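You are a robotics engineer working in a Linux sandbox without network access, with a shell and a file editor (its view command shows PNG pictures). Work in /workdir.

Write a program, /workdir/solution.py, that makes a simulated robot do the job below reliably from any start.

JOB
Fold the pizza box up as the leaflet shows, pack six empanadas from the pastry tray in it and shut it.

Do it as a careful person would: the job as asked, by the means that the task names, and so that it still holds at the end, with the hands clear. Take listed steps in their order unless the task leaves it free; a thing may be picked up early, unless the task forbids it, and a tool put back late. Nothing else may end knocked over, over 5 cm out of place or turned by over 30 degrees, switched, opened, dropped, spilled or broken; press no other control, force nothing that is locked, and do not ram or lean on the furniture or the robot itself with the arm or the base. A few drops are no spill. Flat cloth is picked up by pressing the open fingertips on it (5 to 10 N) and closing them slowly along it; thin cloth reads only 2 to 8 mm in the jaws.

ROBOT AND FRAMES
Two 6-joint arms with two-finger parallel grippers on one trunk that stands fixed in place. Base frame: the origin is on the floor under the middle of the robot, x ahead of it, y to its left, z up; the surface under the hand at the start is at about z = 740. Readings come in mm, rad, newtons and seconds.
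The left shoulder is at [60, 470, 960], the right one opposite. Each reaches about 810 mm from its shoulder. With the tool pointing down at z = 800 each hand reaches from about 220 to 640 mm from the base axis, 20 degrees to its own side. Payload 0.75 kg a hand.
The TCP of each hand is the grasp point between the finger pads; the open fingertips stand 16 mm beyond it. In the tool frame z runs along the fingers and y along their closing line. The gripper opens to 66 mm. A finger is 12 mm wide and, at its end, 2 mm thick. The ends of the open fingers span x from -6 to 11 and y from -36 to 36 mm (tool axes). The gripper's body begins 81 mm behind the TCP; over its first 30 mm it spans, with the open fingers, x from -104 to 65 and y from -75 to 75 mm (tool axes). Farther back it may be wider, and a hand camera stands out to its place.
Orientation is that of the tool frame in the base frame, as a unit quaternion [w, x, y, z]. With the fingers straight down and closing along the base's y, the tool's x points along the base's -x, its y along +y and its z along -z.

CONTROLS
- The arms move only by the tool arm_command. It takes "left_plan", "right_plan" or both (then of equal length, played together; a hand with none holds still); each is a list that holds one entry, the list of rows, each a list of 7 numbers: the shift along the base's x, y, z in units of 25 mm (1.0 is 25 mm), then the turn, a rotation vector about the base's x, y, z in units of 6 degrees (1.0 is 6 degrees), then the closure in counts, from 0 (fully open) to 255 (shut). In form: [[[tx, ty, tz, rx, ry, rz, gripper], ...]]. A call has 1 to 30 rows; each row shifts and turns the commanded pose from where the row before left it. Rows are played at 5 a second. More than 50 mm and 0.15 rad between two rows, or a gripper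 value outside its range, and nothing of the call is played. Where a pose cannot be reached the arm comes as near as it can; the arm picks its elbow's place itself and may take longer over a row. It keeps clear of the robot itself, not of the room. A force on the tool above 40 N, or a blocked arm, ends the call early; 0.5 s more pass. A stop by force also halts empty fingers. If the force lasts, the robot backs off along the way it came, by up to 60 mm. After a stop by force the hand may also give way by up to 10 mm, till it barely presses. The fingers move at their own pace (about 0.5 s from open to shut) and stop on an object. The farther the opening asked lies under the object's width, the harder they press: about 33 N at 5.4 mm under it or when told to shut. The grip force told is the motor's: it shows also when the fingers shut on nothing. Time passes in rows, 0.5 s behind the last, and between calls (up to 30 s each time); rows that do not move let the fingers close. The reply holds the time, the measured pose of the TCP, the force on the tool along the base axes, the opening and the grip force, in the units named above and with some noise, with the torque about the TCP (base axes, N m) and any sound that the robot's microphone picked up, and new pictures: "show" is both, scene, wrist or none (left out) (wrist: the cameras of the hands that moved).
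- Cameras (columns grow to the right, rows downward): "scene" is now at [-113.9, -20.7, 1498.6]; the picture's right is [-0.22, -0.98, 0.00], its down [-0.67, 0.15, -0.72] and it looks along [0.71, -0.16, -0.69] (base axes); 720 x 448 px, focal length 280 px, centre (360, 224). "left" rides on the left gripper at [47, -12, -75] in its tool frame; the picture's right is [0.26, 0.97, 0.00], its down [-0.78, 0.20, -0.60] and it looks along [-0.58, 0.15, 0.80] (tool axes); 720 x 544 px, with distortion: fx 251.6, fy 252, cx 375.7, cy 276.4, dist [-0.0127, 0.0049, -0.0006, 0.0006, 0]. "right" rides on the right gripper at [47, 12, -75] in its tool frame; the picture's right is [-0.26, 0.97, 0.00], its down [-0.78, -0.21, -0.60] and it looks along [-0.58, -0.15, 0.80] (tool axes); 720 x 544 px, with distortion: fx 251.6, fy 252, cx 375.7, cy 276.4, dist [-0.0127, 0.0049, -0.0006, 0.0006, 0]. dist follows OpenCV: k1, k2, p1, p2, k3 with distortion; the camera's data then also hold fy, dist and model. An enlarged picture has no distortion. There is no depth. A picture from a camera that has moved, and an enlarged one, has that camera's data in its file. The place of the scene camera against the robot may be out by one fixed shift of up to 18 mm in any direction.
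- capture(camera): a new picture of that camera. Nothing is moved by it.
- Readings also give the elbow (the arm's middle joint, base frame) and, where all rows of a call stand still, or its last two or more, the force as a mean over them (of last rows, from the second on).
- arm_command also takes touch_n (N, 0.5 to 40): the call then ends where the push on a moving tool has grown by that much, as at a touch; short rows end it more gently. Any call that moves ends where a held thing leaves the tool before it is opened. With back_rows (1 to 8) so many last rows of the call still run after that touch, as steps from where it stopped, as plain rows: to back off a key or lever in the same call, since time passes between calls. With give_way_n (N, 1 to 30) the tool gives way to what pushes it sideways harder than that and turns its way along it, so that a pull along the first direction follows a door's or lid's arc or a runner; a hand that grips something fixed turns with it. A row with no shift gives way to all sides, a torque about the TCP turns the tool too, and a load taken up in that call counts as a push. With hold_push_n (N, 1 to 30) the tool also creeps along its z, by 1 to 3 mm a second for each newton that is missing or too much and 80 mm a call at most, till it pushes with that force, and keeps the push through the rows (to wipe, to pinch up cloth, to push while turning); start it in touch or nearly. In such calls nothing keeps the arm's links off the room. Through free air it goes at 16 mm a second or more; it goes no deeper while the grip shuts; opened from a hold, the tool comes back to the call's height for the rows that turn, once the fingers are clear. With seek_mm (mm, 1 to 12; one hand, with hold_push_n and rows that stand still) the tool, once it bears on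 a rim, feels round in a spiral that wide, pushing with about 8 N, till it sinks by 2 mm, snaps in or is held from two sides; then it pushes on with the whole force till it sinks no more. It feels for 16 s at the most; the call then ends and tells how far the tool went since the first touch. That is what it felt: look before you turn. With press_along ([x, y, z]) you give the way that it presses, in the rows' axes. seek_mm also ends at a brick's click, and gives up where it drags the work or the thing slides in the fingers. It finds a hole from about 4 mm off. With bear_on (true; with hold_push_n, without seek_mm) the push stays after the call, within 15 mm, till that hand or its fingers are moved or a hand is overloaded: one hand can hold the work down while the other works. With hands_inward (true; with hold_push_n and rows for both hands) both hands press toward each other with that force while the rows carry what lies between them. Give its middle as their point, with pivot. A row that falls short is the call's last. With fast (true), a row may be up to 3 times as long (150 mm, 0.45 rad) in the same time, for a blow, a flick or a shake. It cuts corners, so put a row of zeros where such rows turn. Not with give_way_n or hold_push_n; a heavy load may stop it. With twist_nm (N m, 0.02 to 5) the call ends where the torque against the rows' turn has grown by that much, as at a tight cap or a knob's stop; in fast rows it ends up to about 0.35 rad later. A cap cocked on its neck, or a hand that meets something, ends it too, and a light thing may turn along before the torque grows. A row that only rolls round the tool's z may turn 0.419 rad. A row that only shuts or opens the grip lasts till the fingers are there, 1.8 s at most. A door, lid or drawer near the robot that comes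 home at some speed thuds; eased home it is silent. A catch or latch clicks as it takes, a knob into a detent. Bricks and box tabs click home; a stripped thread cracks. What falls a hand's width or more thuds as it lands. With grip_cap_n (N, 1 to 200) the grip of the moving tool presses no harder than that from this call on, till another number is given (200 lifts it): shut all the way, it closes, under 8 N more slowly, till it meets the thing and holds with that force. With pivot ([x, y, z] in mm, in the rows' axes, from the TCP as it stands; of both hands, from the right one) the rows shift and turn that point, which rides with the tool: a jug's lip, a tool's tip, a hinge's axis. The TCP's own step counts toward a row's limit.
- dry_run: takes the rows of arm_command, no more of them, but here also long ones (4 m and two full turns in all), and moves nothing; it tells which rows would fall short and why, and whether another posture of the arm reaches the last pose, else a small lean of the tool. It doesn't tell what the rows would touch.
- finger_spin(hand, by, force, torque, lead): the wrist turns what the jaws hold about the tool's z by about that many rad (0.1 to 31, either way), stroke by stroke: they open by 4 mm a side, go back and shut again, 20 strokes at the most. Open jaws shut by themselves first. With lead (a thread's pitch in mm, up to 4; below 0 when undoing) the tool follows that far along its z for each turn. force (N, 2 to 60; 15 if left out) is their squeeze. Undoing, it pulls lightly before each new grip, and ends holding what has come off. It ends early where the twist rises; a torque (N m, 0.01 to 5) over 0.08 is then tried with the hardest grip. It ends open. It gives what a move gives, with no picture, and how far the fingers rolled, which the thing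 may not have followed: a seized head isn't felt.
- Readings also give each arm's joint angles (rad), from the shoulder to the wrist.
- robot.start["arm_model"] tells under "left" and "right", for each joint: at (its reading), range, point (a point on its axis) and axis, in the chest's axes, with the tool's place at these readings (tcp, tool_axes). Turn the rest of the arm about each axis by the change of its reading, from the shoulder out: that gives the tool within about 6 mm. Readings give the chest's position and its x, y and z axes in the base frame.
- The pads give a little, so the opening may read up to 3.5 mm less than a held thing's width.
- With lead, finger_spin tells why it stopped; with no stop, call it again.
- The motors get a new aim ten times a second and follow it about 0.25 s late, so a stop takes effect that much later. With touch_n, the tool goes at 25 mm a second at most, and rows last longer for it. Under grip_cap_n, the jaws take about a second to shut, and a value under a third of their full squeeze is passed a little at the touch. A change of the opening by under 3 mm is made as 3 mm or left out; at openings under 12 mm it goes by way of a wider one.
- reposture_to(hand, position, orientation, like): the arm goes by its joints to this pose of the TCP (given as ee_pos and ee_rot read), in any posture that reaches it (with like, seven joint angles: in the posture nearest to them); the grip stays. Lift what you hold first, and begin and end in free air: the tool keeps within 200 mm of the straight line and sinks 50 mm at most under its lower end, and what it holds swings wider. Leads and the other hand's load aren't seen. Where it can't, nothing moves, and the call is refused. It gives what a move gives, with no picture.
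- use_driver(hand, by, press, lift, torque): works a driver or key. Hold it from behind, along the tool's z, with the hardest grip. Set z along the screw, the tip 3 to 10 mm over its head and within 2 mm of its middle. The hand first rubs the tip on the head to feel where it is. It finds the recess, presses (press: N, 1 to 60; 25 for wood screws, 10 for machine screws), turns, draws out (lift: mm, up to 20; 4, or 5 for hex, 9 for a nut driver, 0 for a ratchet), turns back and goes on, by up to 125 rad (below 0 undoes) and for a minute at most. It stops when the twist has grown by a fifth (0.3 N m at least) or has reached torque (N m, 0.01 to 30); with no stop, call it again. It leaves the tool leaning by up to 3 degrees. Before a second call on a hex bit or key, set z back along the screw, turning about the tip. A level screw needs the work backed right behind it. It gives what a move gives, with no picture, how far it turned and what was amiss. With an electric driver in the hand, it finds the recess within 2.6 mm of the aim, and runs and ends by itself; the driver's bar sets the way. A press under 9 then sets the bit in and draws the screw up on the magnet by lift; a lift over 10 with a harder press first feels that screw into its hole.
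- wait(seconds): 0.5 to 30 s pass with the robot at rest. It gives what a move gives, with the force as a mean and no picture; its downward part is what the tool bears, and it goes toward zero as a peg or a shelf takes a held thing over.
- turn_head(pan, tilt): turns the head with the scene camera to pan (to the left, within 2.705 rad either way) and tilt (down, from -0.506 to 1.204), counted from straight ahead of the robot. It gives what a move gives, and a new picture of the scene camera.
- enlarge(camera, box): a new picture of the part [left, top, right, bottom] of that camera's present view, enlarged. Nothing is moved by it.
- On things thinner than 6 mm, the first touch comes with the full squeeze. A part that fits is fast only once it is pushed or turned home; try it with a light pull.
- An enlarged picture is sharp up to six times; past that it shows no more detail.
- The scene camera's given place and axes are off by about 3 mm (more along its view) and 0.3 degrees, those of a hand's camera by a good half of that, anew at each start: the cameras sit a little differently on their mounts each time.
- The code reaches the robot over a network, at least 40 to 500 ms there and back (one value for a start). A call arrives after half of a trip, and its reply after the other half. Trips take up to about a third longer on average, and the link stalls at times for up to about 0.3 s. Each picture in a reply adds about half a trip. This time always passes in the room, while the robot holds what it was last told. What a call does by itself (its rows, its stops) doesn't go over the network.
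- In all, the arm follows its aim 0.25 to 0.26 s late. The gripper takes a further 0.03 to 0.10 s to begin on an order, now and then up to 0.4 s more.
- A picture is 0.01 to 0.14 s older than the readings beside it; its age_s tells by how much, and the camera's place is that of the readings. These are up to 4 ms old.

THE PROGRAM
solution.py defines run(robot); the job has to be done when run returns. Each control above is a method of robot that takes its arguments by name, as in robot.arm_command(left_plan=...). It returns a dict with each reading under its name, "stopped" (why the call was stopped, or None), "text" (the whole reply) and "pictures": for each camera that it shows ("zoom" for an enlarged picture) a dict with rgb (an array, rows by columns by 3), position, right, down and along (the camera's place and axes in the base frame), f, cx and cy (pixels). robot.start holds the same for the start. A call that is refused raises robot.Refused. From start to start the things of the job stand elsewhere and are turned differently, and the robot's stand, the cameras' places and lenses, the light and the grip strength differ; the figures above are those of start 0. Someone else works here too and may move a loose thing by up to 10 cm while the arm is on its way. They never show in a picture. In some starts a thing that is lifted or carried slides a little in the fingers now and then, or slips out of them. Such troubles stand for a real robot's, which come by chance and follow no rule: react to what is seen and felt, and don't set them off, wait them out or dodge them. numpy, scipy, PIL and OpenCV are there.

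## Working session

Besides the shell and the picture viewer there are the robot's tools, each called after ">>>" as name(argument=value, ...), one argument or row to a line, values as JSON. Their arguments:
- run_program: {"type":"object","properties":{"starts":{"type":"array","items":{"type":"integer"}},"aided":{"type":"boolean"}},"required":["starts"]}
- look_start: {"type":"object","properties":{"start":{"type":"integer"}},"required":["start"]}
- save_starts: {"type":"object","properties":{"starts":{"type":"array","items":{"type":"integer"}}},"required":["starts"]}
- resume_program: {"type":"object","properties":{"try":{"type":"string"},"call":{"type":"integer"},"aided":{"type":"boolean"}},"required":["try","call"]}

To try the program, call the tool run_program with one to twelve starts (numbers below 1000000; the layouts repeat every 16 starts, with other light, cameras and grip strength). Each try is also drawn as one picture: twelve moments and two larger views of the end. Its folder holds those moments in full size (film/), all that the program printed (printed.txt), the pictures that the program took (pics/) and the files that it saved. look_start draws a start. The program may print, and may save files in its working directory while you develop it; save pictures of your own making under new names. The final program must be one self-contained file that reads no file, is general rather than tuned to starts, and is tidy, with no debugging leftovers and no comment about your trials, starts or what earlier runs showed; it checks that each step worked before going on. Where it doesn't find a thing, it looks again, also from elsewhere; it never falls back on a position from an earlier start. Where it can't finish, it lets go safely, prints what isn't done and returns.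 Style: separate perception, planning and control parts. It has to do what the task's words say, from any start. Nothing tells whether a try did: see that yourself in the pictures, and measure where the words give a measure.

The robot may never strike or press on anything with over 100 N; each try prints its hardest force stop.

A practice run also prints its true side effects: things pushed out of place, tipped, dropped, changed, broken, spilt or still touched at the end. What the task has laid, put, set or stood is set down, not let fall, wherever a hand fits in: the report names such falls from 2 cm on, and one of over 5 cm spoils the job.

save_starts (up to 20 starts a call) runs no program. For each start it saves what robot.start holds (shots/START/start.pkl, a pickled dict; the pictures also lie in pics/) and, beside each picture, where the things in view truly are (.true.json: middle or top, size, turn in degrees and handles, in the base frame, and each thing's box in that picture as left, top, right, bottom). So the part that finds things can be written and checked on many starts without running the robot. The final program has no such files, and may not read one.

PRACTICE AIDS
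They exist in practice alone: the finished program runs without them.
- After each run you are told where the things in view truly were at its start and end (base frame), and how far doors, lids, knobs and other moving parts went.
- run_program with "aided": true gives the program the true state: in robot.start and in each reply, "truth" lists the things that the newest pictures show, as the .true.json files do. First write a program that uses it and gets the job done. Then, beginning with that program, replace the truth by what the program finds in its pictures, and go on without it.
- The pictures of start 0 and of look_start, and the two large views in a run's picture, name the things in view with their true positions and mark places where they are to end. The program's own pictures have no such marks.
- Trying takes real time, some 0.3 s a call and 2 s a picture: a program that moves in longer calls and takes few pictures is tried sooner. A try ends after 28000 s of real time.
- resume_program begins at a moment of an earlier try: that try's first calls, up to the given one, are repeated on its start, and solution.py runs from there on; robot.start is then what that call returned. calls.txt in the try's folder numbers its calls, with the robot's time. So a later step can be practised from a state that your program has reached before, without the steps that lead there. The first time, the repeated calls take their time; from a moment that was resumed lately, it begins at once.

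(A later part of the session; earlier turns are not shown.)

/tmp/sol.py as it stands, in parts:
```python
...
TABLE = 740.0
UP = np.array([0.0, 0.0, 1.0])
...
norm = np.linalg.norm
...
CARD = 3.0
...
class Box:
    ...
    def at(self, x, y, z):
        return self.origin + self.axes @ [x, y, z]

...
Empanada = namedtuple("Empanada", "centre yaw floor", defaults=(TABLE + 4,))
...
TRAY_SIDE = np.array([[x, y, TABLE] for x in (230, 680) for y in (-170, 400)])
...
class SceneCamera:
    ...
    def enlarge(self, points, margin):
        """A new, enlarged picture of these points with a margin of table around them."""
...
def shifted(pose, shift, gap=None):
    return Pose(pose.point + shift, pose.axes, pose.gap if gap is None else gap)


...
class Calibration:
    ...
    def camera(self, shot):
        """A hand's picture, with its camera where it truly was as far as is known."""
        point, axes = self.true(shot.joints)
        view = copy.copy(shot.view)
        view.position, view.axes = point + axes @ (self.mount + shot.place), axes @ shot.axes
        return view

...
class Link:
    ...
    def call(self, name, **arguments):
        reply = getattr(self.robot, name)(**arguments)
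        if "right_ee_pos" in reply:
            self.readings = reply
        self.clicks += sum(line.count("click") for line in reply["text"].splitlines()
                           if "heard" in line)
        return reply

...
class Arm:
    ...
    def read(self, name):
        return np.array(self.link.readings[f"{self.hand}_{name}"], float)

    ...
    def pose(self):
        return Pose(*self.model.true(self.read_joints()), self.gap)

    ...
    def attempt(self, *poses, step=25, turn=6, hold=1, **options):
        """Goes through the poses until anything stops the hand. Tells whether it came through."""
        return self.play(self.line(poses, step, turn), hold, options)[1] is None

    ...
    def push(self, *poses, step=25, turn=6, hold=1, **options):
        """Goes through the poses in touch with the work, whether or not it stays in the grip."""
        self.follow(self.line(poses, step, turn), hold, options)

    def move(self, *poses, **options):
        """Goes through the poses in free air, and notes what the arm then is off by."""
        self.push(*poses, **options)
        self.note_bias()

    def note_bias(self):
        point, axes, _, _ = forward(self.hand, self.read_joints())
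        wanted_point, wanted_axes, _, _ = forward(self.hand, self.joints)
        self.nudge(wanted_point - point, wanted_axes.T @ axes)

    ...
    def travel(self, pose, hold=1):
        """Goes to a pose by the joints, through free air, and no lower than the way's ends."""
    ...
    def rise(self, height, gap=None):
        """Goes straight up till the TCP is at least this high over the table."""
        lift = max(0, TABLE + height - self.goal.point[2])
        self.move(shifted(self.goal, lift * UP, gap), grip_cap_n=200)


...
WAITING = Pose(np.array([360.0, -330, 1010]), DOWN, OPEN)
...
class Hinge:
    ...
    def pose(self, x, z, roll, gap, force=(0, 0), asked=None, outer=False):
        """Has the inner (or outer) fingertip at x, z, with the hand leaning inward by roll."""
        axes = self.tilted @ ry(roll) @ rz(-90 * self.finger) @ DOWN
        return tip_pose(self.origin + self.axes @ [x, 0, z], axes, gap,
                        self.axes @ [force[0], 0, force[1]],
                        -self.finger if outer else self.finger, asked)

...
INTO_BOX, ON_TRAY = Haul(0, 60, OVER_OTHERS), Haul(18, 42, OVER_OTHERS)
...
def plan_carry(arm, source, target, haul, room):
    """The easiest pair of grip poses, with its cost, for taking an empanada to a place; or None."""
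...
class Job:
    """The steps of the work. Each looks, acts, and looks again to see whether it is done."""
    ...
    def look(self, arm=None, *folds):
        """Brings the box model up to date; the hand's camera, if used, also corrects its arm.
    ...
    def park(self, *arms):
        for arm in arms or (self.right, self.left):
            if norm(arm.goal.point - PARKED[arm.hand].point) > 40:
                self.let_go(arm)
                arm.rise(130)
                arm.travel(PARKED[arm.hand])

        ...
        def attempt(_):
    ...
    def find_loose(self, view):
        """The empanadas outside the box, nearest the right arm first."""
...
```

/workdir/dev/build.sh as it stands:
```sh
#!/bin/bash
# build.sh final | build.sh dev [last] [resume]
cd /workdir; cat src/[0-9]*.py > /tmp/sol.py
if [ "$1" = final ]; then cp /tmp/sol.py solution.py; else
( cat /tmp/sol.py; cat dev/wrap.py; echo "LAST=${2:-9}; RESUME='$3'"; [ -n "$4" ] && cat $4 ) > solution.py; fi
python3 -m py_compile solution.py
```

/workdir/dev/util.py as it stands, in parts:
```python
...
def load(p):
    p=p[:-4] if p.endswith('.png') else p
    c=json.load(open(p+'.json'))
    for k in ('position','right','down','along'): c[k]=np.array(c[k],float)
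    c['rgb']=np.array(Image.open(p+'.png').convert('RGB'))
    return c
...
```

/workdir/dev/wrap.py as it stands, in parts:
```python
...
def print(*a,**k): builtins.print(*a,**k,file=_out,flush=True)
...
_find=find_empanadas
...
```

```bash
cd /workdir; cat > /tmp/x2.py <<'E'
def emp(self,near):
    r=self.link.call('capture',camera='right'); T=[t for t in r['truth'] if t['name']=='empanada']
    t=min(T,key=lambda t:norm(np.array(t['centre'][:2])-near[:2])); return t
def test(self):
    arm=self.right; self.park(self.left); arm.travel(WAITING); self.look()
    view=self.camera.enlarge(TRAY_SIDE,0); e=self.find_loose(view)[0]
    tgt=Empanada(self.box.at(52,-60,0)[:2],self.box['yaw'],TABLE+CARD)
    _,pick,_=plan_carry(arm,e,tgt,INTO_BOX,self.room)
    for cap in (4,5.5)*6:
        arm.travel(shifted(pick,70*UP),hold=2)
        e=min(_find(arm.view(),e.centre,120),key=lambda f:norm(f.centre-e.centre))
        _,pick,_=plan_carry(arm,e,tgt,INTO_BOX,self.room); arm.travel(shifted(pick,70*UP))
        for l in (38,8,0): arm.move(shifted(pick,l*UP))
        h=arm.pose.point[2]-pick.point[2]
        arm.push(shifted(pick,0,0),hold=10,grip_cap_n=4); g=arm.gap
        arm.push(shifted(pick,0,0),hold=2,grip_cap_n=cap); g2=arm.gap; z0=arm.pose.point[2]
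        ok=arm.attempt(shifted(pick,44*UP,0),shifted(pick,[0,-20,70],0),shifted(pick,[-50,-20,70],0),shifted(pick,[0,0,70],0),step=32); t=emp(self,pick.point)
        print('cap',cap,'h',round(h,1),'gap',g,g2,arm.gap,ok,'rise',round(arm.pose.point[2]-z0,1),t['centre'][2]-758,t['tilt'],t['centre'][:2],t['yaw'])
        if ok:
            arm.note_bias()
            for l in (25,8): arm.move(shifted(pick,l*UP,0))
            arm.push(shifted(pick,.5*UP,0))
        arm.push(shifted(arm.goal,0,60),hold=2,grip_cap_n=200); arm.rise(95)
Job.pack=test
E
bash dev/build.sh dev 7 /workdir/runs/081_start17/ck6.pkl /tmp/x2.py
```

```text
(no output)
```

>>> resume_program(
  try="081_start17",
  call=694,
  aided=true,
)

```text
start 17: the program ran to its end; ended at 1846 s after 178 calls; force stops 0; side effects: emp broken; emp was dropped, not set down; empanada was let fall 6 cm into its place; picture: runs/087_start17/film.png
truly, at the start (base frame, mm): pizza box middle [456.0, -303.0, 741.0], turned -180.0 degrees; empanada middle [372.0, 192.0, 758.0], turned 6.0 degrees; pizza box inside top [456.0, -304.0, 743.0], turned -180.0 degrees; empanada middle [377.0, 109.0, 758.0], turned 2.0 degrees; empanada middle [498.0, 33.0, 758.0], turned 1.0 degrees; empanada middle [488.0, 199.0, 758.0], turned 0.0 degrees; empanada middle [493.0, 116.0, 758.0], turned 7.0 degrees; empanada middle [382.0, 26.0, 758.0], turned 8.0 degrees; pizza box right front ear middle [304.0, -165.0, 741.0], turned to 0.0 degrees (shut 90.0, open 0.0); pizza box front wall middle [455.0, -166.0, 741.0], turned to -0.0 degrees (shut 90.0, open 0.0); pizza box wall top middle [455.0, -139.0, 741.0], turned to -0.0 degrees (shut 90.0, open 0.0); pizza box inner wall middle [455.0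, -111.0, 741.0], turned to 0.0 degrees (shut 90.0, open 0.0); pizza box right side middle [304.0, -303.0, 741.0], turned to 0.0 degrees (shut 90.0, open 0.0); pastry tray middle [435.0, 113.0, 746.0], turned 4.0 degrees; pizza box left front ear middle [606.0, -165.0, 741.0], turned to 0.0 degrees (shut 90.0, open 0.0); pizza box left side middle [607.0, -303.0, 741.0], turned to 0.0 degrees (shut 90.0, open 0.0)
truly, at the end (base frame, mm): pizza box middle [401.0, -217.0, 741.0], turned 179.0 degrees; empanada middle [386.0, -18.0, 755.0], turned -1.0 degrees; pizza box inside top [401.0, -218.0, 743.0], turned 179.0 degrees; empanada middle [372.0, 90.0, 758.0], turned 2.0 degrees; empanada middle [493.0, 14.0, 758.0], turned 1.0 degrees; empanada middle [482.0, 180.0, 758.0], turned 0.0 degrees; empanada middle [488.0, 97.0, 758.0], turned 7.0 degrees; empanada middle [367.0, 173.0, 758.0], turned 5.0 degrees; pizza box wall top middle [402.0, -108.0, 791.0], turned to 81.4 degrees (shut 90.0, open 0.0); pizza box front wall middle [402.0, -105.0, 766.0], turned to 89.5 degrees (shut 90.0, open 0.0); pastry tray middle [429.0, 92.0, 746.0], turned 4.0 degrees; pizza box inner wall middle [402.0, -112.0, 768.0], turned to 97.7 degrees (shut 90.0, open 0.0); pizza box right front ear middle [304.0, -107.0, 767.0], turned to 89.6 degrees (shut 90.0, open 0.0); pizza box right side middle [274.0, -215.0, 766.0], turned to 88.8 degrees (shut 90.0, open 0.0); pizza box left side middle [528.0, -218.0, 766.0], turned to 89.2 degrees (shut 90.0, open 0.0); pizza box right back ear middle [300.0, -327.0, 767.0], turned to 82.9 degrees (shut 90.0, open 0.0)
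truly, parts that move: pizza box right front ear turns from 90 (shut) to 0 (open) degrees: 0 at the start, 0 to 89.6 on the way, 89.6 at the end; pizza box front wall turns from 90 (shut) to 0 (open) degrees: -0 at the start, -0 to 89.5 on the way, 89.5 at the end; pizza box wall top turns from 90 (shut) to 0 (open) degrees: -0 at the start, -0 to 81.4 on the way, 81.4 at the end; pizza box inner wall turns from 90 (shut) to 0 (open) degrees: 0 at the start, 0 to 97.7 on the way, 97.7 at the end; pizza box right side turns from 90 (shut) to 0 (open) degrees: 0 at the start, 0 to 88.8 on the way, 88.8 at the end; pizza box left front ear turns from 90 (shut) to 0 (open) degrees: 0 at the start, 0 to 89.6 on the way, 89.6 at the end; pizza box left side turns from 90 (shut) to 0 (open) degrees: 0 at the start, 0 to 89.2 on the way, 89.2 at the end; pizza box lid flap turns from 90 (shut) to 0 (open) degrees: 50.4 at the start, 50.4 to 50.4 on the way, 50.4 at the end
```

```bash
cd /workdir; d=$(ls -d runs/* | tail -1); echo $d; tail -30 $d/out.txt | cut -c1-200
```

```text
runs/087_start17
== packing six empanadas
  look#2 405,-213,-0 e[3.4 4.  0.3] s0.66  bw=13/10 l=4/8 
cap 4 h -1.4 gap 45.1 45.1 45.1 True rise 73.0 73.0 0 [383.0, 28.0] 7.0
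   stop#28 held
cap 5.5 h -0.8 gap 45.8 45.1 16.8 False rise 73.3 0.0 0 [383.0, 28.0] 7.0
cap 4 h 0.3 gap 45.1 45.1 45.1 True rise 70.2 71.0 0 [382.0, 31.0] 8.0
cap 5.5 h 0.9 gap 45.1 45.1 45.1 True rise 70.8 71.0 0 [383.0, 30.0] 8.0
cap 4 h 0.1 gap 46.2 46.2 45.1 True rise 70.4 71.0 0 [386.0, 30.0] 8.0
cap 5.5 h -1.7 gap 45.1 45.1 45.1 True rise 72.3 72.0 1 [386.0, 30.0] 8.0
   stop#100 held
cap 4 h 0.1 gap 45.1 45.1 15.7 False rise 80.7 0.0 0 [393.0, 27.0] -1.0
cap 5.5 h -1.8 gap 45.1 45.1 45.1 True rise 70.8 72.0 0 [396.0, 26.0] -1.0
cap 4 h -1.1 gap 45.5 45.5 45.5 True rise 70.9 72.0 0 [393.0, 27.0] -1.0
cap 5.5 h 0.3 gap 45.1 45.1 45.1 True rise 70.5 71.0 0 [392.0, 29.0] -1.0
   stop#157 held
cap 4 h 0.4 gap 45.1 45.1 19.6 False rise 74.6 0.0 0 [390.0, 8.0] -2.0
cap 5.5 h 0.4 gap 58.4 54.2 23.8 True rise 71.0 0.0 0 [389.0, 8.0] -3.0
CK7 call 176 t 1846 real 270 bw=10 fbe=84 ffe=90 fs=89 fw=96 f=50 fw=90 iw=98 l=8 nbe=83 nfe=90 ns=89 nw=94 wt=81 [ 401.2 -216.6   -0.6]
DONE ([], [[429.0, 92.0]])
END real 272 cpu 2
```

```bash
cd /workdir; python3 - <<'E'
import pickle, numpy as np
L=pickle.load(open('runs/087_start17/log.pkl','rb'))
for n in (28,100,157,168,169):
    name,k,r,_=L[n-1]; h='right'
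    if name!='arm_command': continue
    rows=np.array(k[h+'_plan'][0]); print(n,len(rows),np.cumsum(rows[:,:3]*25,0).round().astype(int).tolist())
    print('  before',L[n-2][2][h+'_ee_pos'],L[n-2][2]['time_s'],'after',r[h+'_ee_pos'],r[h+'_finger_gap'],r['time_s'],r['stopped'])
E
sed -i 's/for cap in (4,5.5)\*6:/for cap in (6,)*11:/' /tmp/x2.py; bash dev/build.sh dev 7 /workdir/runs/081_start17/ck6.pkl /tmp/x2.py
```

```text
28 10 [[2, 5, 28], [5, 9, 57], [4, 8, 79], [4, -6, 86], [4, -17, 98], [-23, -15, 97], [-48, -15, 96], [-22, -9, 74], [2, 0, 74], [2, 0, 74]]
  before [384.3, 25.3, 761.1] 1634.8 after [356.2, 2.8, 834.8] 16.8 1637.9 stopped in row 7 (right hand): the held thing left the tool; the commanded pose is now the measured one
100 10 [[2, 4, 29], [5, 9, 57], [4, 8, 79], [2, -4, 86], [2, -15, 99], [-25, -14, 97], [-50, -13, 96], [-24, -7, 74], [0, 2, 74], [0, 2, 74]]
  before [391.8, 23.5, 761.4] 1735.2 after [359.1, 14.2, 842.3] 15.7 1738.7 stopped in row 8 (right hand): the held thing left the tool; the commanded pose is now the measured one
157 10 [[2, 5, 28], [4, 9, 57], [4, 8, 79], [2, -5, 87], [2, -15, 99], [-25, -14, 97], [-50, -13, 96], [-24, -8, 74], [0, 2, 74], [0, 2, 74]]
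  before [393.9, 24.5, 762.6] 1815.7 after [364.9, 15.3, 837.5] 19.6 1819.0 stopped in row 8 (right hand): the held thing left the tool; the commanded pose is now the measured one
168 3 [[0, 0, 0], [0, 0, 0], [0, 0, 0]]
  before [393.4, 3.9, 760.0] 1833.1 after [393.8, 3.7, 760.0] 54.2 1834.4 None
169 10 [[3, 4, 28], [6, 8, 56], [5, 7, 78], [4, -5, 86], [3, -16, 98], [-24, -14, 97], [-49, -14, 95], [-23, -8, 74], [1, 1, 74], [1, 1, 74]]
  before [393.8, 3.7, 760.0] 1834.4 after [392.6, 6.6, 831.1] 23.8 1837.2 None
```

>>> resume_program(
  try="081_start17",
  call=694,
  aided=true,
)

```text
start 17: the program ran to its end; ended at 1834 s after 169 calls; force stops 0; side effects: emp broken; picture: runs/088_start17/film.png
truly, at the start (base frame, mm): pizza box middle [456.0, -303.0, 741.0], turned -180.0 degrees; empanada middle [372.0, 192.0, 758.0], turned 6.0 degrees; pizza box inside top [456.0, -304.0, 743.0], turned -180.0 degrees; empanada middle [377.0, 109.0, 758.0], turned 2.0 degrees; empanada middle [498.0, 33.0, 758.0], turned 1.0 degrees; empanada middle [488.0, 199.0, 758.0], turned 0.0 degrees; empanada middle [493.0, 116.0, 758.0], turned 7.0 degrees; empanada middle [382.0, 26.0, 758.0], turned 8.0 degrees; pizza box right front ear middle [304.0, -165.0, 741.0], turned to 0.0 degrees (shut 90.0, open 0.0); pizza box front wall middle [455.0, -166.0, 741.0], turned to -0.0 degrees (shut 90.0, open 0.0); pizza box wall top middle [455.0, -139.0, 741.0], turned to -0.0 degrees (shut 90.0, open 0.0); pizza box inner wall middle [455.0, -111.0, 741.0], turned to 0.0 degrees (shut 90.0, open 0.0); pizza box right side middle [304.0, -303.0, 741.0], turned to 0.0 degrees (shut 90.0, open 0.0); pastry tray middle [435.0, 113.0, 746.0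], turned 4.0 degrees; pizza box left front ear middle [606.0, -165.0, 741.0], turned to 0.0 degrees (shut 90.0, open 0.0); pizza box left side middle [607.0, -303.0, 741.0], turned to 0.0 degrees (shut 90.0, open 0.0)
truly, at the end (base frame, mm): pizza box middle [401.0, -217.0, 741.0], turned 179.0 degrees; empanada middle [375.0, -44.0, 755.0], turned 2.0 degrees; pizza box inside top [401.0, -218.0, 743.0], turned 179.0 degrees; empanada middle [366.0, 69.0, 758.0], turned 5.0 degrees; empanada middle [490.0, -3.0, 758.0], turned 3.0 degrees; empanada middle [473.0, 163.0, 758.0], turned 2.0 degrees; empanada middle [482.0, 80.0, 758.0], turned 9.0 degrees; empanada middle [358.0, 152.0, 758.0], turned 8.0 degrees; pizza box wall top middle [402.0, -108.0, 791.0], turned to 81.4 degrees (shut 90.0, open 0.0); pizza box front wall middle [402.0, -105.0, 766.0], turned to 89.5 degrees (shut 90.0, open 0.0); pizza box inner wall middle [402.0, -112.0, 768.0], turned to 97.7 degrees (shut 90.0, open 0.0); pizza box right front ear middle [304.0, -107.0, 767.0], turned to 89.6 degrees (shut 90.0, open 0.0); pastry tray middle [423.0, 70.0, 746.0], turned 6.0 degrees; pizza box right side middle [274.0, -215.0, 766.0], turned to 88.8 degrees (shut 90.0, open 0.0); pizza box left side middle [528.0, -218.0, 766.0], turned to 89.2 degrees (shut 90.0, open 0.0); pizza box right back ear middle [300.0, -327.0, 767.0], turned to 82.9 degrees (shut 90.0, open 0.0)
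truly, parts that move: pizza box right front ear turns from 90 (shut) to 0 (open) degrees: 0 at the start, 0 to 89.6 on the way, 89.6 at the end; pizza box front wall turns from 90 (shut) to 0 (open) degrees: -0 at the start, -0 to 89.5 on the way, 89.5 at the end; pizza box wall top turns from 90 (shut) to 0 (open) degrees: -0 at the start, -0 to 81.4 on the way, 81.4 at the end; pizza box inner wall turns from 90 (shut) to 0 (open) degrees: 0 at the start, 0 to 97.7 on the way, 97.7 at the end; pizza box right side turns from 90 (shut) to 0 (open) degrees: 0 at the start, 0 to 88.8 on the way, 88.8 at the end; pizza box left front ear turns from 90 (shut) to 0 (open) degrees: 0 at the start, 0 to 89.6 on the way, 89.6 at the end; pizza box left side turns from 90 (shut) to 0 (open) degrees: 0 at the start, 0 to 89.2 on the way, 89.2 at the end; pizza box lid flap turns from 90 (shut) to 0 (open) degrees: 50.4 at the start, 50.4 to 50.4 on the way, 50.4 at the end
```

```bash
cd /workdir; d=$(ls -d runs/* | tail -1); echo $d; tail -30 $d/out.txt | cut -c1-200
```

```text
runs/088_start17
== packing six empanadas
  look#2 405,-213,-0 e[3.3 4.  0.3] s0.65  bw=13/10 l=5/8 
cap 6 h -1.4 gap 45.8 45.1 44.8 True rise 72.9 67.0 1 [384.0, 27.0] 7.0
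cap 6 h -0.6 gap 45.1 45.1 44.8 True rise 69.2 70.0 0 [384.0, 26.0] 7.0
cap 6 h -0.8 gap 46.2 45.1 44.8 True rise 73.6 74.0 0 [380.0, 30.0] 8.0
cap 6 h 0.2 gap 45.1 45.1 44.8 True rise 70.0 70.0 0 [377.0, 28.0] 8.0
cap 6 h -1.3 gap 45.1 45.1 45.1 True rise 72.5 73.0 0 [381.0, 27.0] 7.0
cap 6 h 0.6 gap 45.8 44.8 44.8 True rise 71.1 71.0 0 [375.0, 27.0] 8.0
cap 6 h -0.6 gap 45.5 45.5 44.4 True rise 73.6 74.0 0 [375.0, 26.0] 8.0
cap 6 h -1.2 gap 44.8 44.8 44.8 True rise 73.2 73.0 1 [377.0, 27.0] 8.0
   stop#133 held
cap 6 h -0.4 gap 45.8 45.8 20.3 False rise 79.8 0.0 0 [377.0, 7.0] -3.0
cap 6 h 1.1 gap 55.3 55.3 17.1 True rise 71.8 0.0 0 [376.0, 7.0] -4.0
cap 6 h 0.3 gap 53.2 53.2 16.4 True rise 71.5 -3.0 1 [374.0, -19.0] -1.0
CK7 call 167 t 1833 real 256 bw=10 fbe=84 ffe=90 fs=89 fw=96 f=50 fw=90 iw=98 l=8 nbe=83 nfe=90 ns=89 nw=94 wt=81 [ 401.2 -216.6   -0.6]
DONE ([], [[423.0, 70.0]])
END real 257 cpu 2
```

```bash
cd /workdir; sed -i 's/for cap in (6,)\*11:/for cap in (6,)*14:/' /tmp/x2.py; sed -i 's/arm.rise(95)$/arm.rise(95)\n        if not ok: break/' /tmp/x2.py; tail -4 /tmp/x2.py; bash dev/build.sh dev 7 /workdir/runs/081_start17/ck6.pkl /tmp/x2.py
```

```text
            arm.push(shifted(pick,.5*UP,0))
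        arm.push(shifted(arm.goal,0,60),hold=2,grip_cap_n=200); arm.rise(95)
        if not ok: break
Job.pack=test
```

>>> resume_program(
  try="081_start17",
  call=694,
  aided=true,
)

```text
start 17: the program ran to its end; ended at 1894 s after 217 calls; force stops 0; side effects: none; picture: runs/089_start17/film.png
truly, at the start (base frame, mm): pizza box middle [456.0, -303.0, 741.0], turned -180.0 degrees; empanada middle [372.0, 192.0, 758.0], turned 6.0 degrees; pizza box inside top [456.0, -304.0, 743.0], turned -180.0 degrees; empanada middle [377.0, 109.0, 758.0], turned 2.0 degrees; empanada middle [498.0, 33.0, 758.0], turned 1.0 degrees; empanada middle [488.0, 199.0, 758.0], turned 0.0 degrees; empanada middle [493.0, 116.0, 758.0], turned 7.0 degrees; empanada middle [382.0, 26.0, 758.0], turned 8.0 degrees; pizza box right front ear middle [304.0, -165.0, 741.0], turned to 0.0 degrees (shut 90.0, open 0.0); pizza box front wall middle [455.0, -166.0, 741.0], turned to -0.0 degrees (shut 90.0, open 0.0); pizza box wall top middle [455.0, -139.0, 741.0], turned to -0.0 degrees (shut 90.0, open 0.0); pizza box inner wall middle [455.0, -111.0, 741.0], turned to 0.0 degrees (shut 90.0, open 0.0); pizza box right side middle [304.0, -303.0, 741.0], turned to 0.0 degrees (shut 90.0, open 0.0); pastry tray middle [435.0, 113.0, 746.0], turned 4.0 degrees; pizza box left front ear middle [606.0, -165.0, 741.0], turned to 0.0 degrees (shut 90.0, open 0.0); pizza box left side middle [607.0, -303.0, 741.0], turned to 0.0 degrees (shut 90.0, open 0.0)
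truly, at the end (base frame, mm): pizza box middle [401.0, -217.0, 741.0], turned 179.0 degrees; empanada middle [384.0, 23.0, 758.0], turned 5.0 degrees; pizza box inside top [401.0, -218.0, 743.0], turned 179.0 degrees; empanada middle [378.0, 113.0, 758.0], turned 1.0 degrees; empanada middle [498.0, 36.0, 758.0], turned 0.0 degrees; empanada middle [489.0, 202.0, 758.0], turned -1.0 degrees; empanada middle [494.0, 119.0, 758.0], turned 6.0 degrees; empanada middle [373.0, 195.0, 758.0], turned 5.0 degrees; pastry tray middle [436.0, 118.0, 746.0], turned 3.0 degrees; pizza box wall top middle [402.0, -108.0, 791.0], turned to 81.4 degrees (shut 90.0, open 0.0); pizza box front wall middle [402.0, -105.0, 766.0], turned to 89.5 degrees (shut 90.0, open 0.0); pizza box inner wall middle [402.0, -112.0, 768.0], turned to 97.7 degrees (shut 90.0, open 0.0); pizza box right front ear middle [304.0, -107.0, 767.0], turned to 89.6 degrees (shut 90.0, open 0.0); pizza box right side middle [274.0, -215.0, 766.0], turned to 88.8 degrees (shut 90.0, open 0.0); pizza box left side middle [528.0, -218.0, 766.0], turned to 89.2 degrees (shut 90.0, open 0.0); pizza box right back ear middle [300.0, -327.0, 767.0], turned to 82.9 degrees (shut 90.0, open 0.0)
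truly, parts that move: pizza box right front ear turns from 90 (shut) to 0 (open) degrees: 0 at the start, 0 to 89.6 on the way, 89.6 at the end; pizza box front wall turns from 90 (shut) to 0 (open) degrees: -0 at the start, -0 to 89.5 on the way, 89.5 at the end; pizza box wall top turns from 90 (shut) to 0 (open) degrees: -0 at the start, -0 to 81.4 on the way, 81.4 at the end; pizza box inner wall turns from 90 (shut) to 0 (open) degrees: 0 at the start, 0 to 97.7 on the way, 97.7 at the end; pizza box right side turns from 90 (shut) to 0 (open) degrees: 0 at the start, 0 to 88.8 on the way, 88.8 at the end; pizza box left front ear turns from 90 (shut) to 0 (open) degrees: 0 at the start, 0 to 89.6 on the way, 89.6 at the end; pizza box left side turns from 90 (shut) to 0 (open) degrees: 0 at the start, 0 to 89.2 on the way, 89.2 at the end; pizza box lid flap turns from 90 (shut) to 0 (open) degrees: 50.4 at the start, 50.4 to 50.4 on the way, 50.4 at the end
```

```bash
cd /workdir; d=$(ls -d runs/* | tail -1); echo $d; tail -30 $d/out.txt | cut -c1-200
```

```text
runs/089_start17
== packing six empanadas
  look#2 405,-213,-0 e[3.4 4.  0.3] s0.66  bw=13/10 l=4/8 
cap 6 h 0.2 gap 45.1 45.1 45.1 True rise 70.9 71.0 0 [382.0, 26.0] 8.0
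cap 6 h -1.5 gap 45.5 44.8 44.4 True rise 71.6 72.0 0 [383.0, 29.0] 8.0
cap 6 h 0.8 gap 45.1 45.1 45.1 True rise 70.3 71.0 0 [383.0, 27.0] 8.0
cap 6 h -1.2 gap 46.2 44.8 44.8 True rise 71.6 72.0 0 [381.0, 29.0] 8.0
cap 6 h -1.5 gap 45.1 45.1 44.8 True rise 73.4 74.0 0 [384.0, 24.0] 8.0
cap 6 h -1.4 gap 45.1 45.1 45.1 True rise 71.3 72.0 0 [384.0, 24.0] 8.0
cap 6 h -0.9 gap 45.5 44.4 44.4 True rise 70.4 71.0 0 [383.0, 24.0] 8.0
cap 6 h 0.9 gap 45.8 44.8 44.8 True rise 69.7 70.0 0 [381.0, 25.0] 8.0
cap 6 h -1.1 gap 44.8 44.8 44.8 True rise 72.8 73.0 1 [384.0, 25.0] 6.0
cap 6 h -1.2 gap 44.8 44.4 44.4 True rise 70.8 71.0 0 [383.0, 25.0] 7.0
cap 6 h -1.6 gap 45.1 44.8 44.8 True rise 73.6 74.0 1 [385.0, 25.0] 6.0
cap 6 h -0.4 gap 45.8 45.1 44.8 True rise 69.9 70.0 0 [383.0, 22.0] 6.0
cap 6 h -0.6 gap 45.1 45.1 45.1 True rise 70.4 71.0 0 [384.0, 23.0] 7.0
cap 6 h -1.6 gap 45.1 45.1 45.1 True rise 71.5 70.0 1 [384.0, 24.0] 5.0
CK7 call 215 t 1894 real 354 bw=10 fbe=84 ffe=90 fs=89 fw=96 f=50 fw=90 iw=98 l=8 nbe=83 nfe=90 ns=89 nw=94 wt=81 [ 401.2 -216.6   -0.6]
DONE ([], [[436.0, 118.0]])
END real 356 cpu 2
```

```bash
cd /workdir; python3 - <<'E'
s=open('/tmp/x2.py').read()
s=s.replace("shifted(pick,[0,-20,70],0),shifted(pick,[-50,-20,70],0),shifted(pick,[0,0,70],0),step=32)","*[shifted(pick,[-20,15,70],0),shifted(pick,[0,0,70],0)]*12,step=32)").replace("(6,)*14","(6,)*25")
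open('/tmp/x2.py','w').write(s)
E
bash dev/build.sh dev 7 /workdir/runs/081_start17/ck6.pkl /tmp/x2.py
```

```text
(no output)
```

>>> resume_program(
  try="081_start17",
  call=694,
  aided=true,
)

```text
start 17: the program ran to its end; ended at 2219 s after 382 calls; force stops 0; side effects: none; picture: runs/090_start17/film.png
truly, at the start (base frame, mm): pizza box middle [456.0, -303.0, 741.0], turned -180.0 degrees; empanada middle [372.0, 192.0, 758.0], turned 6.0 degrees; pizza box inside top [456.0, -304.0, 743.0], turned -180.0 degrees; empanada middle [377.0, 109.0, 758.0], turned 2.0 degrees; empanada middle [498.0, 33.0, 758.0], turned 1.0 degrees; empanada middle [488.0, 199.0, 758.0], turned 0.0 degrees; empanada middle [493.0, 116.0, 758.0], turned 7.0 degrees; empanada middle [382.0, 26.0, 758.0], turned 8.0 degrees; pizza box right front ear middle [304.0, -165.0, 741.0], turned to 0.0 degrees (shut 90.0, open 0.0); pizza box front wall middle [455.0, -166.0, 741.0], turned to -0.0 degrees (shut 90.0, open 0.0); pizza box wall top middle [455.0, -139.0, 741.0], turned to -0.0 degrees (shut 90.0, open 0.0); pizza box inner wall middle [455.0, -111.0, 741.0], turned to 0.0 degrees (shut 90.0, open 0.0); pizza box right side middle [304.0, -303.0, 741.0], turned to 0.0 degrees (shut 90.0, open 0.0); pastry tray middle [435.0, 113.0, 746.0], turned 4.0 degrees; pizza box left front ear middle [606.0, -165.0, 741.0], turned to 0.0 degrees (shut 90.0, open 0.0); pizza box left side middle [607.0, -303.0, 741.0], turned to 0.0 degrees (shut 90.0, open 0.0)
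truly, at the end (base frame, mm): pizza box middle [401.0, -217.0, 741.0], turned 179.0 degrees; empanada middle [391.0, 26.0, 758.0], turned 2.0 degrees; pizza box inside top [401.0, -218.0, 743.0], turned 179.0 degrees; empanada middle [378.0, 112.0, 758.0], turned 2.0 degrees; empanada middle [498.0, 37.0, 758.0], turned 0.0 degrees; empanada middle [489.0, 202.0, 758.0], turned -1.0 degrees; empanada middle [494.0, 119.0, 758.0], turned 6.0 degrees; empanada middle [373.0, 195.0, 758.0], turned 5.0 degrees; pastry tray middle [437.0, 119.0, 746.0], turned 3.0 degrees; pizza box wall top middle [402.0, -108.0, 791.0], turned to 81.4 degrees (shut 90.0, open 0.0); pizza box front wall middle [402.0, -105.0, 766.0], turned to 89.5 degrees (shut 90.0, open 0.0); pizza box inner wall middle [402.0, -112.0, 768.0], turned to 97.7 degrees (shut 90.0, open 0.0); pizza box right front ear middle [304.0, -107.0, 767.0], turned to 89.6 degrees (shut 90.0, open 0.0); pizza box right side middle [274.0, -215.0, 766.0], turned to 88.8 degrees (shut 90.0, open 0.0); pizza box left side middle [528.0, -218.0, 766.0], turned to 89.2 degrees (shut 90.0, open 0.0); pizza box right back ear middle [300.0, -327.0, 767.0], turned to 82.9 degrees (shut 90.0, open 0.0)
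truly, parts that move: pizza box right front ear turns from 90 (shut) to 0 (open) degrees: 0 at the start, 0 to 89.6 on the way, 89.6 at the end; pizza box front wall turns from 90 (shut) to 0 (open) degrees: -0 at the start, -0 to 89.5 on the way, 89.5 at the end; pizza box wall top turns from 90 (shut) to 0 (open) degrees: -0 at the start, -0 to 81.4 on the way, 81.4 at the end; pizza box inner wall turns from 90 (shut) to 0 (open) degrees: 0 at the start, 0 to 97.7 on the way, 97.7 at the end; pizza box right side turns from 90 (shut) to 0 (open) degrees: 0 at the start, 0 to 88.8 on the way, 88.8 at the end; pizza box left front ear turns from 90 (shut) to 0 (open) degrees: 0 at the start, 0 to 89.6 on the way, 89.6 at the end; pizza box left side turns from 90 (shut) to 0 (open) degrees: 0 at the start, 0 to 89.2 on the way, 89.2 at the end; pizza box lid flap turns from 90 (shut) to 0 (open) degrees: 50.4 at the start, 50.4 to 50.4 on the way, 50.4 at the end
```

```bash
cd /workdir; d=$(ls -d runs/* | tail -1); echo $d; tail -30 $d/out.txt | cut -c1-200; python3 - <<E
import pickle
for n,(name,k,r,_) in enumerate(pickle.load(open('$d/log.pkl','rb'))):
    if r.get('stopped'): print(n+1,r['stopped'],[l for l in r['text'].split('\n') if 'heard' in l])
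E
```

```text
runs/090_start17
== packing six empanadas
  look#2 405,-213,-0 e[3.4 4.  0.3] s0.66  bw=13/10 l=4/8 
cap 6 h -1.3 gap 45.1 44.8 44.8 True rise 74.2 75.0 0 [383.0, 31.0] 7.0
cap 6 h 0.3 gap 45.1 44.8 44.8 True rise 73.3 74.0 0 [381.0, 27.0] 7.0
cap 6 h 0.7 gap 45.8 44.8 44.4 True rise 70.8 71.0 0 [381.0, 24.0] 6.0
cap 6 h -1.4 gap 44.8 44.8 44.8 True rise 76.5 77.0 1 [383.0, 28.0] 7.0
cap 6 h -1.3 gap 44.8 44.8 44.4 True rise 71.9 73.0 0 [383.0, 26.0] 7.0
cap 6 h -1.1 gap 45.5 44.8 44.4 True rise 73.5 74.0 0 [381.0, 26.0] 6.0
cap 6 h -1.0 gap 45.8 45.1 44.8 True rise 72.9 73.0 0 [384.0, 22.0] 5.0
cap 6 h -1.2 gap 45.5 45.5 44.4 True rise 72.0 73.0 0 [383.0, 26.0] 5.0
cap 6 h -0.3 gap 45.5 44.4 44.4 True rise 74.2 75.0 1 [382.0, 25.0] 6.0
cap 6 h -0.7 gap 45.1 45.1 45.1 True rise 71.9 73.0 0 [382.0, 27.0] 6.0
cap 6 h -1.6 gap 46.2 44.8 44.8 True rise 72.3 73.0 0 [385.0, 26.0] 6.0
cap 6 h 1.2 gap 45.1 45.1 45.1 True rise 70.0 71.0 0 [385.0, 29.0] 6.0
cap 6 h -1.3 gap 45.1 45.1 45.1 True rise 73.3 74.0 0 [382.0, 30.0] 5.0
cap 6 h -1.5 gap 45.1 45.1 45.1 True rise 71.7 72.0 0 [383.0, 31.0] 5.0
cap 6 h -0.4 gap 46.2 45.1 44.8 True rise 73.9 74.0 0 [382.0, 29.0] 5.0
cap 6 h -0.2 gap 45.1 44.4 44.4 True rise 71.1 66.0 0 [381.0, 27.0] 4.0
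cap 6 h -1.5 gap 45.1 45.1 45.1 True rise 73.0 74.0 0 [383.0, 32.0] 4.0
cap 6 h 0.5 gap 45.1 45.1 44.4 True rise 70.9 72.0 0 [384.0, 29.0] 4.0
cap 6 h -0.7 gap 45.1 44.4 44.4 True rise 73.6 74.0 0 [385.0, 28.0] 3.0
cap 6 h 0.3 gap 45.1 44.4 44.4 True rise 69.9 70.0 0 [387.0, 26.0] 3.0
cap 6 h -1.6 gap 46.2 44.8 44.8 True rise 74.2 75.0 0 [389.0, 31.0] 4.0
cap 6 h 2.6 gap 45.5 44.4 44.4 True rise 71.0 72.0 0 [388.0, 26.0] 4.0
cap 6 h 0.1 gap 45.1 44.4 44.4 True rise 72.2 73.0 0 [386.0, 26.0] 3.0
cap 6 h -1.4 gap 45.1 45.1 45.1 True rise 71.7 67.0 2 [388.0, 27.0] 2.0
cap 6 h -1.4 gap 45.1 45.1 44.4 True rise 72.4 73.0 0 [392.0, 30.0] 2.0
CK7 call 380 t 2218 real 775 bw=10 fbe=84 ffe=90 fs=89 fw=96 f=50 fw=90 iw=98 l=8 nbe=83 nfe=90 ns=89 nw=94 wt=81 [ 401.2 -216.6   -0.6]
DONE ([], [[437.0, 119.0]])
END real 776 cpu 4
```

```bash
cd /workdir; python3 - <<'E'
s=open('/tmp/x2.py').read()
s=s.replace("]*12,step","]*1,step").replace("(6,)*25","(9,)*3")
open('/tmp/x2.py','w').write(s)
s=s.replace("(9,)*3","(6,)*2").replace("if ok:","if 0:")
open('/tmp/x3.py','w').write(s)
E
bash dev/build.sh dev 7 /workdir/runs/081_start17/ck6.pkl /tmp/x2.py
```

```text
(no output)
```

>>> resume_program(
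  try="081_start17",
  call=694,
  aided=true,
)

```text
start 17: the program ran to its end; ended at 1666 s after 52 calls; force stops 0; side effects: none; picture: runs/091_start17/film.png
truly, at the start (base frame, mm): pizza box middle [456.0, -303.0, 741.0], turned -180.0 degrees; empanada middle [372.0, 192.0, 758.0], turned 6.0 degrees; pizza box inside top [456.0, -304.0, 743.0], turned -180.0 degrees; empanada middle [377.0, 109.0, 758.0], turned 2.0 degrees; empanada middle [498.0, 33.0, 758.0], turned 1.0 degrees; empanada middle [488.0, 199.0, 758.0], turned 0.0 degrees; empanada middle [493.0, 116.0, 758.0], turned 7.0 degrees; empanada middle [382.0, 26.0, 758.0], turned 8.0 degrees; pizza box right front ear middle [304.0, -165.0, 741.0], turned to 0.0 degrees (shut 90.0, open 0.0); pizza box front wall middle [455.0, -166.0, 741.0], turned to -0.0 degrees (shut 90.0, open 0.0); pizza box wall top middle [455.0, -139.0, 741.0], turned to -0.0 degrees (shut 90.0, open 0.0); pizza box inner wall middle [455.0, -111.0, 741.0], turned to 0.0 degrees (shut 90.0, open 0.0); pizza box right side middle [304.0, -303.0, 741.0], turned to 0.0 degrees (shut 90.0, open 0.0); pastry tray middle [435.0, 113.0, 746.0], turned 4.0 degrees; pizza box left front ear middle [606.0, -165.0, 741.0], turned to 0.0 degrees (shut 90.0, open 0.0); pizza box left side middle [607.0, -303.0, 741.0], turned to 0.0 degrees (shut 90.0, open 0.0)
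truly, at the end (base frame, mm): pizza box middle [401.0, -217.0, 741.0], turned 179.0 degrees; empanada middle [382.0, 26.0, 758.0], turned 8.0 degrees; pizza box inside top [401.0, -218.0, 743.0], turned 179.0 degrees; empanada middle [377.0, 108.0, 758.0], turned 2.0 degrees; empanada middle [498.0, 33.0, 758.0], turned 1.0 degrees; empanada middle [488.0, 198.0, 758.0], turned 0.0 degrees; empanada middle [493.0, 116.0, 758.0], turned 7.0 degrees; empanada middle [372.0, 191.0, 758.0], turned 6.0 degrees; pastry tray middle [435.0, 113.0, 746.0], turned 4.0 degrees; pizza box wall top middle [402.0, -108.0, 791.0], turned to 81.4 degrees (shut 90.0, open 0.0); pizza box front wall middle [402.0, -105.0, 766.0], turned to 89.5 degrees (shut 90.0, open 0.0); pizza box inner wall middle [402.0, -112.0, 768.0], turned to 97.7 degrees (shut 90.0, open 0.0); pizza box right front ear middle [304.0, -107.0, 767.0], turned to 89.6 degrees (shut 90.0, open 0.0); pizza box right side middle [274.0, -215.0, 766.0], turned to 88.8 degrees (shut 90.0, open 0.0); pizza box left side middle [528.0, -218.0, 766.0], turned to 89.2 degrees (shut 90.0, open 0.0); pizza box right back ear middle [300.0, -327.0, 767.0], turned to 82.9 degrees (shut 90.0, open 0.0)
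truly, parts that move: pizza box right front ear turns from 90 (shut) to 0 (open) degrees: 0 at the start, 0 to 89.6 on the way, 89.6 at the end; pizza box front wall turns from 90 (shut) to 0 (open) degrees: -0 at the start, -0 to 89.5 on the way, 89.5 at the end; pizza box wall top turns from 90 (shut) to 0 (open) degrees: -0 at the start, -0 to 81.4 on the way, 81.4 at the end; pizza box inner wall turns from 90 (shut) to 0 (open) degrees: 0 at the start, 0 to 97.7 on the way, 97.7 at the end; pizza box right side turns from 90 (shut) to 0 (open) degrees: 0 at the start, 0 to 88.8 on the way, 88.8 at the end; pizza box left front ear turns from 90 (shut) to 0 (open) degrees: 0 at the start, 0 to 89.6 on the way, 89.6 at the end; pizza box left side turns from 90 (shut) to 0 (open) degrees: 0 at the start, 0 to 89.2 on the way, 89.2 at the end; pizza box lid flap turns from 90 (shut) to 0 (open) degrees: 50.4 at the start, 50.4 to 50.4 on the way, 50.4 at the end
```

```bash
cd /workdir; d=$(ls -d runs/* | tail -1); grep ^cap $d/out.txt | cut -c1-200; bash dev/build.sh dev 7 /workdir/runs/081_start17/ck6.pkl /tmp/x3.py
```

```text
cap 9 h -0.7 gap 45.1 43.8 43.8 True rise 74.1 74.0 0 [384.0, 28.0] 7.0
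cap 9 h -1.4 gap 45.5 44.1 44.1 True rise 71.6 72.0 0 [382.0, 26.0] 7.0
cap 9 h 0.1 gap 45.5 44.4 43.8 True rise 72.4 73.0 0 [382.0, 22.0] 7.0
```

>>> resume_program(
  try="081_start17",
  call=694,
  aided=true,
)

```text
start 17: the program ran to its end; ended at 1637 s after 31 calls; force stops 0; side effects: emp was dropped, not set down; empanada was let fall 7 cm into its place; picture: runs/092_start17/film.png
truly, at the start (base frame, mm): pizza box middle [456.0, -303.0, 741.0], turned -180.0 degrees; empanada middle [372.0, 192.0, 758.0], turned 6.0 degrees; pizza box inside top [456.0, -304.0, 743.0], turned -180.0 degrees; empanada middle [377.0, 109.0, 758.0], turned 2.0 degrees; empanada middle [498.0, 33.0, 758.0], turned 1.0 degrees; empanada middle [488.0, 199.0, 758.0], turned 0.0 degrees; empanada middle [493.0, 116.0, 758.0], turned 7.0 degrees; empanada middle [382.0, 26.0, 758.0], turned 8.0 degrees; pizza box right front ear middle [304.0, -165.0, 741.0], turned to 0.0 degrees (shut 90.0, open 0.0); pizza box front wall middle [455.0, -166.0, 741.0], turned to -0.0 degrees (shut 90.0, open 0.0); pizza box wall top middle [455.0, -139.0, 741.0], turned to -0.0 degrees (shut 90.0, open 0.0); pizza box inner wall middle [455.0, -111.0, 741.0], turned to 0.0 degrees (shut 90.0, open 0.0); pizza box right side middle [304.0, -303.0, 741.0], turned to 0.0 degrees (shut 90.0, open 0.0); pastry tray middle [435.0, 113.0, 746.0], turned 4.0 degrees; pizza box left front ear middle [606.0, -165.0, 741.0], turned to 0.0 degrees (shut 90.0, open 0.0); pizza box left side middle [607.0, -303.0, 741.0], turned to 0.0 degrees (shut 90.0, open 0.0)
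truly, at the end (base frame, mm): pizza box middle [401.0, -217.0, 741.0], turned 179.0 degrees; empanada middle [383.0, 29.0, 758.0], turned 8.0 degrees; pizza box inside top [401.0, -218.0, 743.0], turned 179.0 degrees; empanada middle [377.0, 109.0, 758.0], turned 2.0 degrees; empanada middle [498.0, 33.0, 758.0], turned 1.0 degrees; empanada middle [488.0, 198.0, 758.0], turned 0.0 degrees; empanada middle [493.0, 116.0, 758.0], turned 7.0 degrees; empanada middle [372.0, 191.0, 758.0], turned 6.0 degrees; pastry tray middle [435.0, 113.0, 746.0], turned 4.0 degrees; pizza box wall top middle [402.0, -108.0, 791.0], turned to 81.4 degrees (shut 90.0, open 0.0); pizza box front wall middle [402.0, -105.0, 766.0], turned to 89.5 degrees (shut 90.0, open 0.0); pizza box inner wall middle [402.0, -112.0, 768.0], turned to 97.7 degrees (shut 90.0, open 0.0); pizza box right front ear middle [304.0, -107.0, 767.0], turned to 89.6 degrees (shut 90.0, open 0.0); pizza box right side middle [274.0, -215.0, 766.0], turned to 88.8 degrees (shut 90.0, open 0.0); pizza box left side middle [528.0, -218.0, 766.0], turned to 89.2 degrees (shut 90.0, open 0.0); pizza box right back ear middle [300.0, -327.0, 767.0], turned to 82.9 degrees (shut 90.0, open 0.0)
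truly, parts that move: pizza box right front ear turns from 90 (shut) to 0 (open) degrees: 0 at the start, 0 to 89.6 on the way, 89.6 at the end; pizza box front wall turns from 90 (shut) to 0 (open) degrees: -0 at the start, -0 to 89.5 on the way, 89.5 at the end; pizza box wall top turns from 90 (shut) to 0 (open) degrees: -0 at the start, -0 to 81.4 on the way, 81.4 at the end; pizza box inner wall turns from 90 (shut) to 0 (open) degrees: 0 at the start, 0 to 97.7 on the way, 97.7 at the end; pizza box right side turns from 90 (shut) to 0 (open) degrees: 0 at the start, 0 to 88.8 on the way, 88.8 at the end; pizza box left front ear turns from 90 (shut) to 0 (open) degrees: 0 at the start, 0 to 89.6 on the way, 89.6 at the end; pizza box left side turns from 90 (shut) to 0 (open) degrees: 0 at the start, 0 to 89.2 on the way, 89.2 at the end; pizza box lid flap turns from 90 (shut) to 0 (open) degrees: 50.4 at the start, 50.4 to 50.4 on the way, 50.4 at the end
```

```bash
cd /workdir; cat > dev/jumps.py <<'E'
import pickle,sys,glob,numpy as np
for d in sorted(glob.glob('runs/'+sys.argv[1]+'*')):
    try: L=pickle.load(open(d+'/log.pkl','rb'))
    except Exception: continue
    last={}; out=[]; low=0
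    for n,(name,k,r,_) in enumerate(L):
        if 'right_ee_pos' in r and min(r['right_ee_pos'][2],r['left_ee_pos'][2])<815: low=n
        T=r.get('truth',[])
        if not _ : continue
        for nm in ('pizza box','pastry tray'):
            t=[t for t in T if t['name']==nm]
            if t:
                c=np.array(t[0]['centre'][:2])
                if nm in last and np.linalg.norm(c-last[nm][1])>15 and low<last[nm][0]: out.append((n+1,nm,(c-last[nm][1]).tolist(),t[0].get('yaw')))
                last[nm]=(n,c)
        E=np.array([t['centre'][:2] for t in T if t['name']=='empanada'])
        if len(E):
            if 'e' in last and low<last['e'][0]:
                for e in E:
                    dd=np.linalg.norm(last['e'][1]-e,axis=1).min()
                    if dd>15: out.append((n+1,'emp',e.tolist(),round(dd)))
            if len(E)==6: last['e']=(n,E)
    print(d,len(L),out[:4])
E
python3 dev/jumps.py 081; python3 dev/jumps.py 07 | grep -v "\[\]$"; sed -n '59,82p;181,204p' src/60_plan.py; grep -n "^[A-Z_, ]* = " src/20_box.py src/10_geometry.py src/30_view.py
```

```text
runs/081_start16 861 []
runs/081_start17 840 []
runs/081_start18 794 []
runs/081_start20 962 [(677, 'emp', [394.0, 72.0], 97)]
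runs/081_start22 986 []
runs/081_start23 950 [(942, 'emp', [315.0, 187.0], 60)]
runs/081_start25 823 []
runs/081_start26 710 [(505, 'pizza box', [-7.0, -17.0], 177.0)]
runs/081_start27 797 []
runs/081_start28 777 []
runs/081_start29 807 []
runs/081_start30 1031 []
runs/070_start9 819 [(817, 'pizza box', [62.0, -172.0], -179.0)]
runs/071_start5 892 [(689, 'pizza box', [1.0, -21.0], -176.0)]
class Hinge:
    """Hand poses in the upright plane across a crease: x runs inward from it, and z up."""

    def __init__(self, box, x, y, heading, finger, tilt=0):
        self.origin, self.axes = box.at(x, y, 0), box.axes @ rz(heading)
        self.tilted, self.finger = box.axes @ ry(tilt) @ rz(heading), finger

    def pose(self, x, z, roll, gap, force=(0, 0), asked=None, outer=False):
        """Has the inner (or outer) fingertip at x, z, with the hand leaning inward by roll."""
        axes = self.tilted @ ry(roll) @ rz(-90 * self.finger) @ DOWN
        return tip_pose(self.origin + self.axes @ [x, 0, z], axes, gap,
                        self.axes @ [force[0], 0, force[1]],
                        -self.finger if outer else self.finger, asked)

    def local(self, point):
        return ((point - self.origin) @ self.axes)[[0, 2]]


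# A crease that is folded by strokes: where the hand works on it, the panel's length, which finger
# is the inner one, the angle to rest at, the angle to fold to, for how long it is held there,
# how far inside the crease the inner finger may stand, and how high the hand comes in.
Crease = namedtuple("Crease", "panel x y heading length finger goal aim hold inset hover",
                    defaults=(HOVER,))
FAR_SIDE = Crease("far side", SIDE_X, 60, 180, SIDE, 1, 82, 145, 15, 42)
def ear_pose(box, ear, angle, height, gap, push=0):
    """The fingers astride an ear that is turned in by this angle."""
    side, end = 1 if "far" in ear else -1, 1 if "front" in ear else -1
    axes = box.axes @ ry(side * (90 - box[PANELS[ear].parent])) @ rz(side * end * angle)
    tip = box.at(side * SIDE_X, end * EAR_Y, CARD / 2) + axes @ [0, 34 * end, height]
    return tip_pose(tip, axes @ rz(-90 * side * end) @ DOWN, gap, -push * UP)


def front_hinge(box, along, finger=-1, tilt=0):
    return Hinge(box, along, WALL_Y, -90, finger, tilt)


def left_hinge(box):
    return front_hinge(box, -55, 1, -14)


def right_hinge(box):
    return front_hinge(box, 80, -1, 12)


def pinning_pose(box, height, push=0, back=0):
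    """The shut left hand on the folded-over top of the upright front wall, to keep it up."""
    return left_hinge(box).pose(13 - back, WALL + 4 + height, -36, 0, (0.2 * push, -push))

src/20_box.py:8:CARD = 3.0
src/20_box.py:9:SIDE_X, EAR_Y, WALL_Y, WING_X = 126.5, 108.2, 111.6, 122.0
src/20_box.py:10:WALL, TOP, INNER, LID, SIDE, WING, FLAP = 49.3, 6.6, 47.0, 213.1, 49.5, 40.3, 41.2
src/20_box.py:11:TOP_Y = WALL_Y + WALL
src/20_box.py:12:INNER_Y = TOP_Y + TOP
src/20_box.py:13:FLAP_Y = -(WALL_Y + WALL + LID)
src/20_box.py:81:PANELS = make_panels()
src/10_geometry.py:19:TABLE = 740.0
src/10_geometry.py:20:UP = np.array([0.0, 0.0, 1.0])
src/10_geometry.py:21:DOWN = np.diag([-1.0, 1.0, -1.0])       # fingers down, closing along y
src/30_view.py:5:PLATE_SHADOW = 240.0    # the robot's own plate hides the table nearer than this from its head
src/30_view.py:6:PLACE = ["x", "y", "yaw"]
src/30_view.py:7:STEP = 0.16             # least fall in tone across the card's edge
src/30_view.py:8:WARM = -0.24            # chroma under which a pixel is wood or pastry, not card, tray or robot
src/30_view.py:9:ROBOT_CHROMA = ((0.15, 0.25, 0.33, 0.5, 0.55), (-0.36, -0.13, -0.02, 0.03, 1))  # least, by brightness
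```

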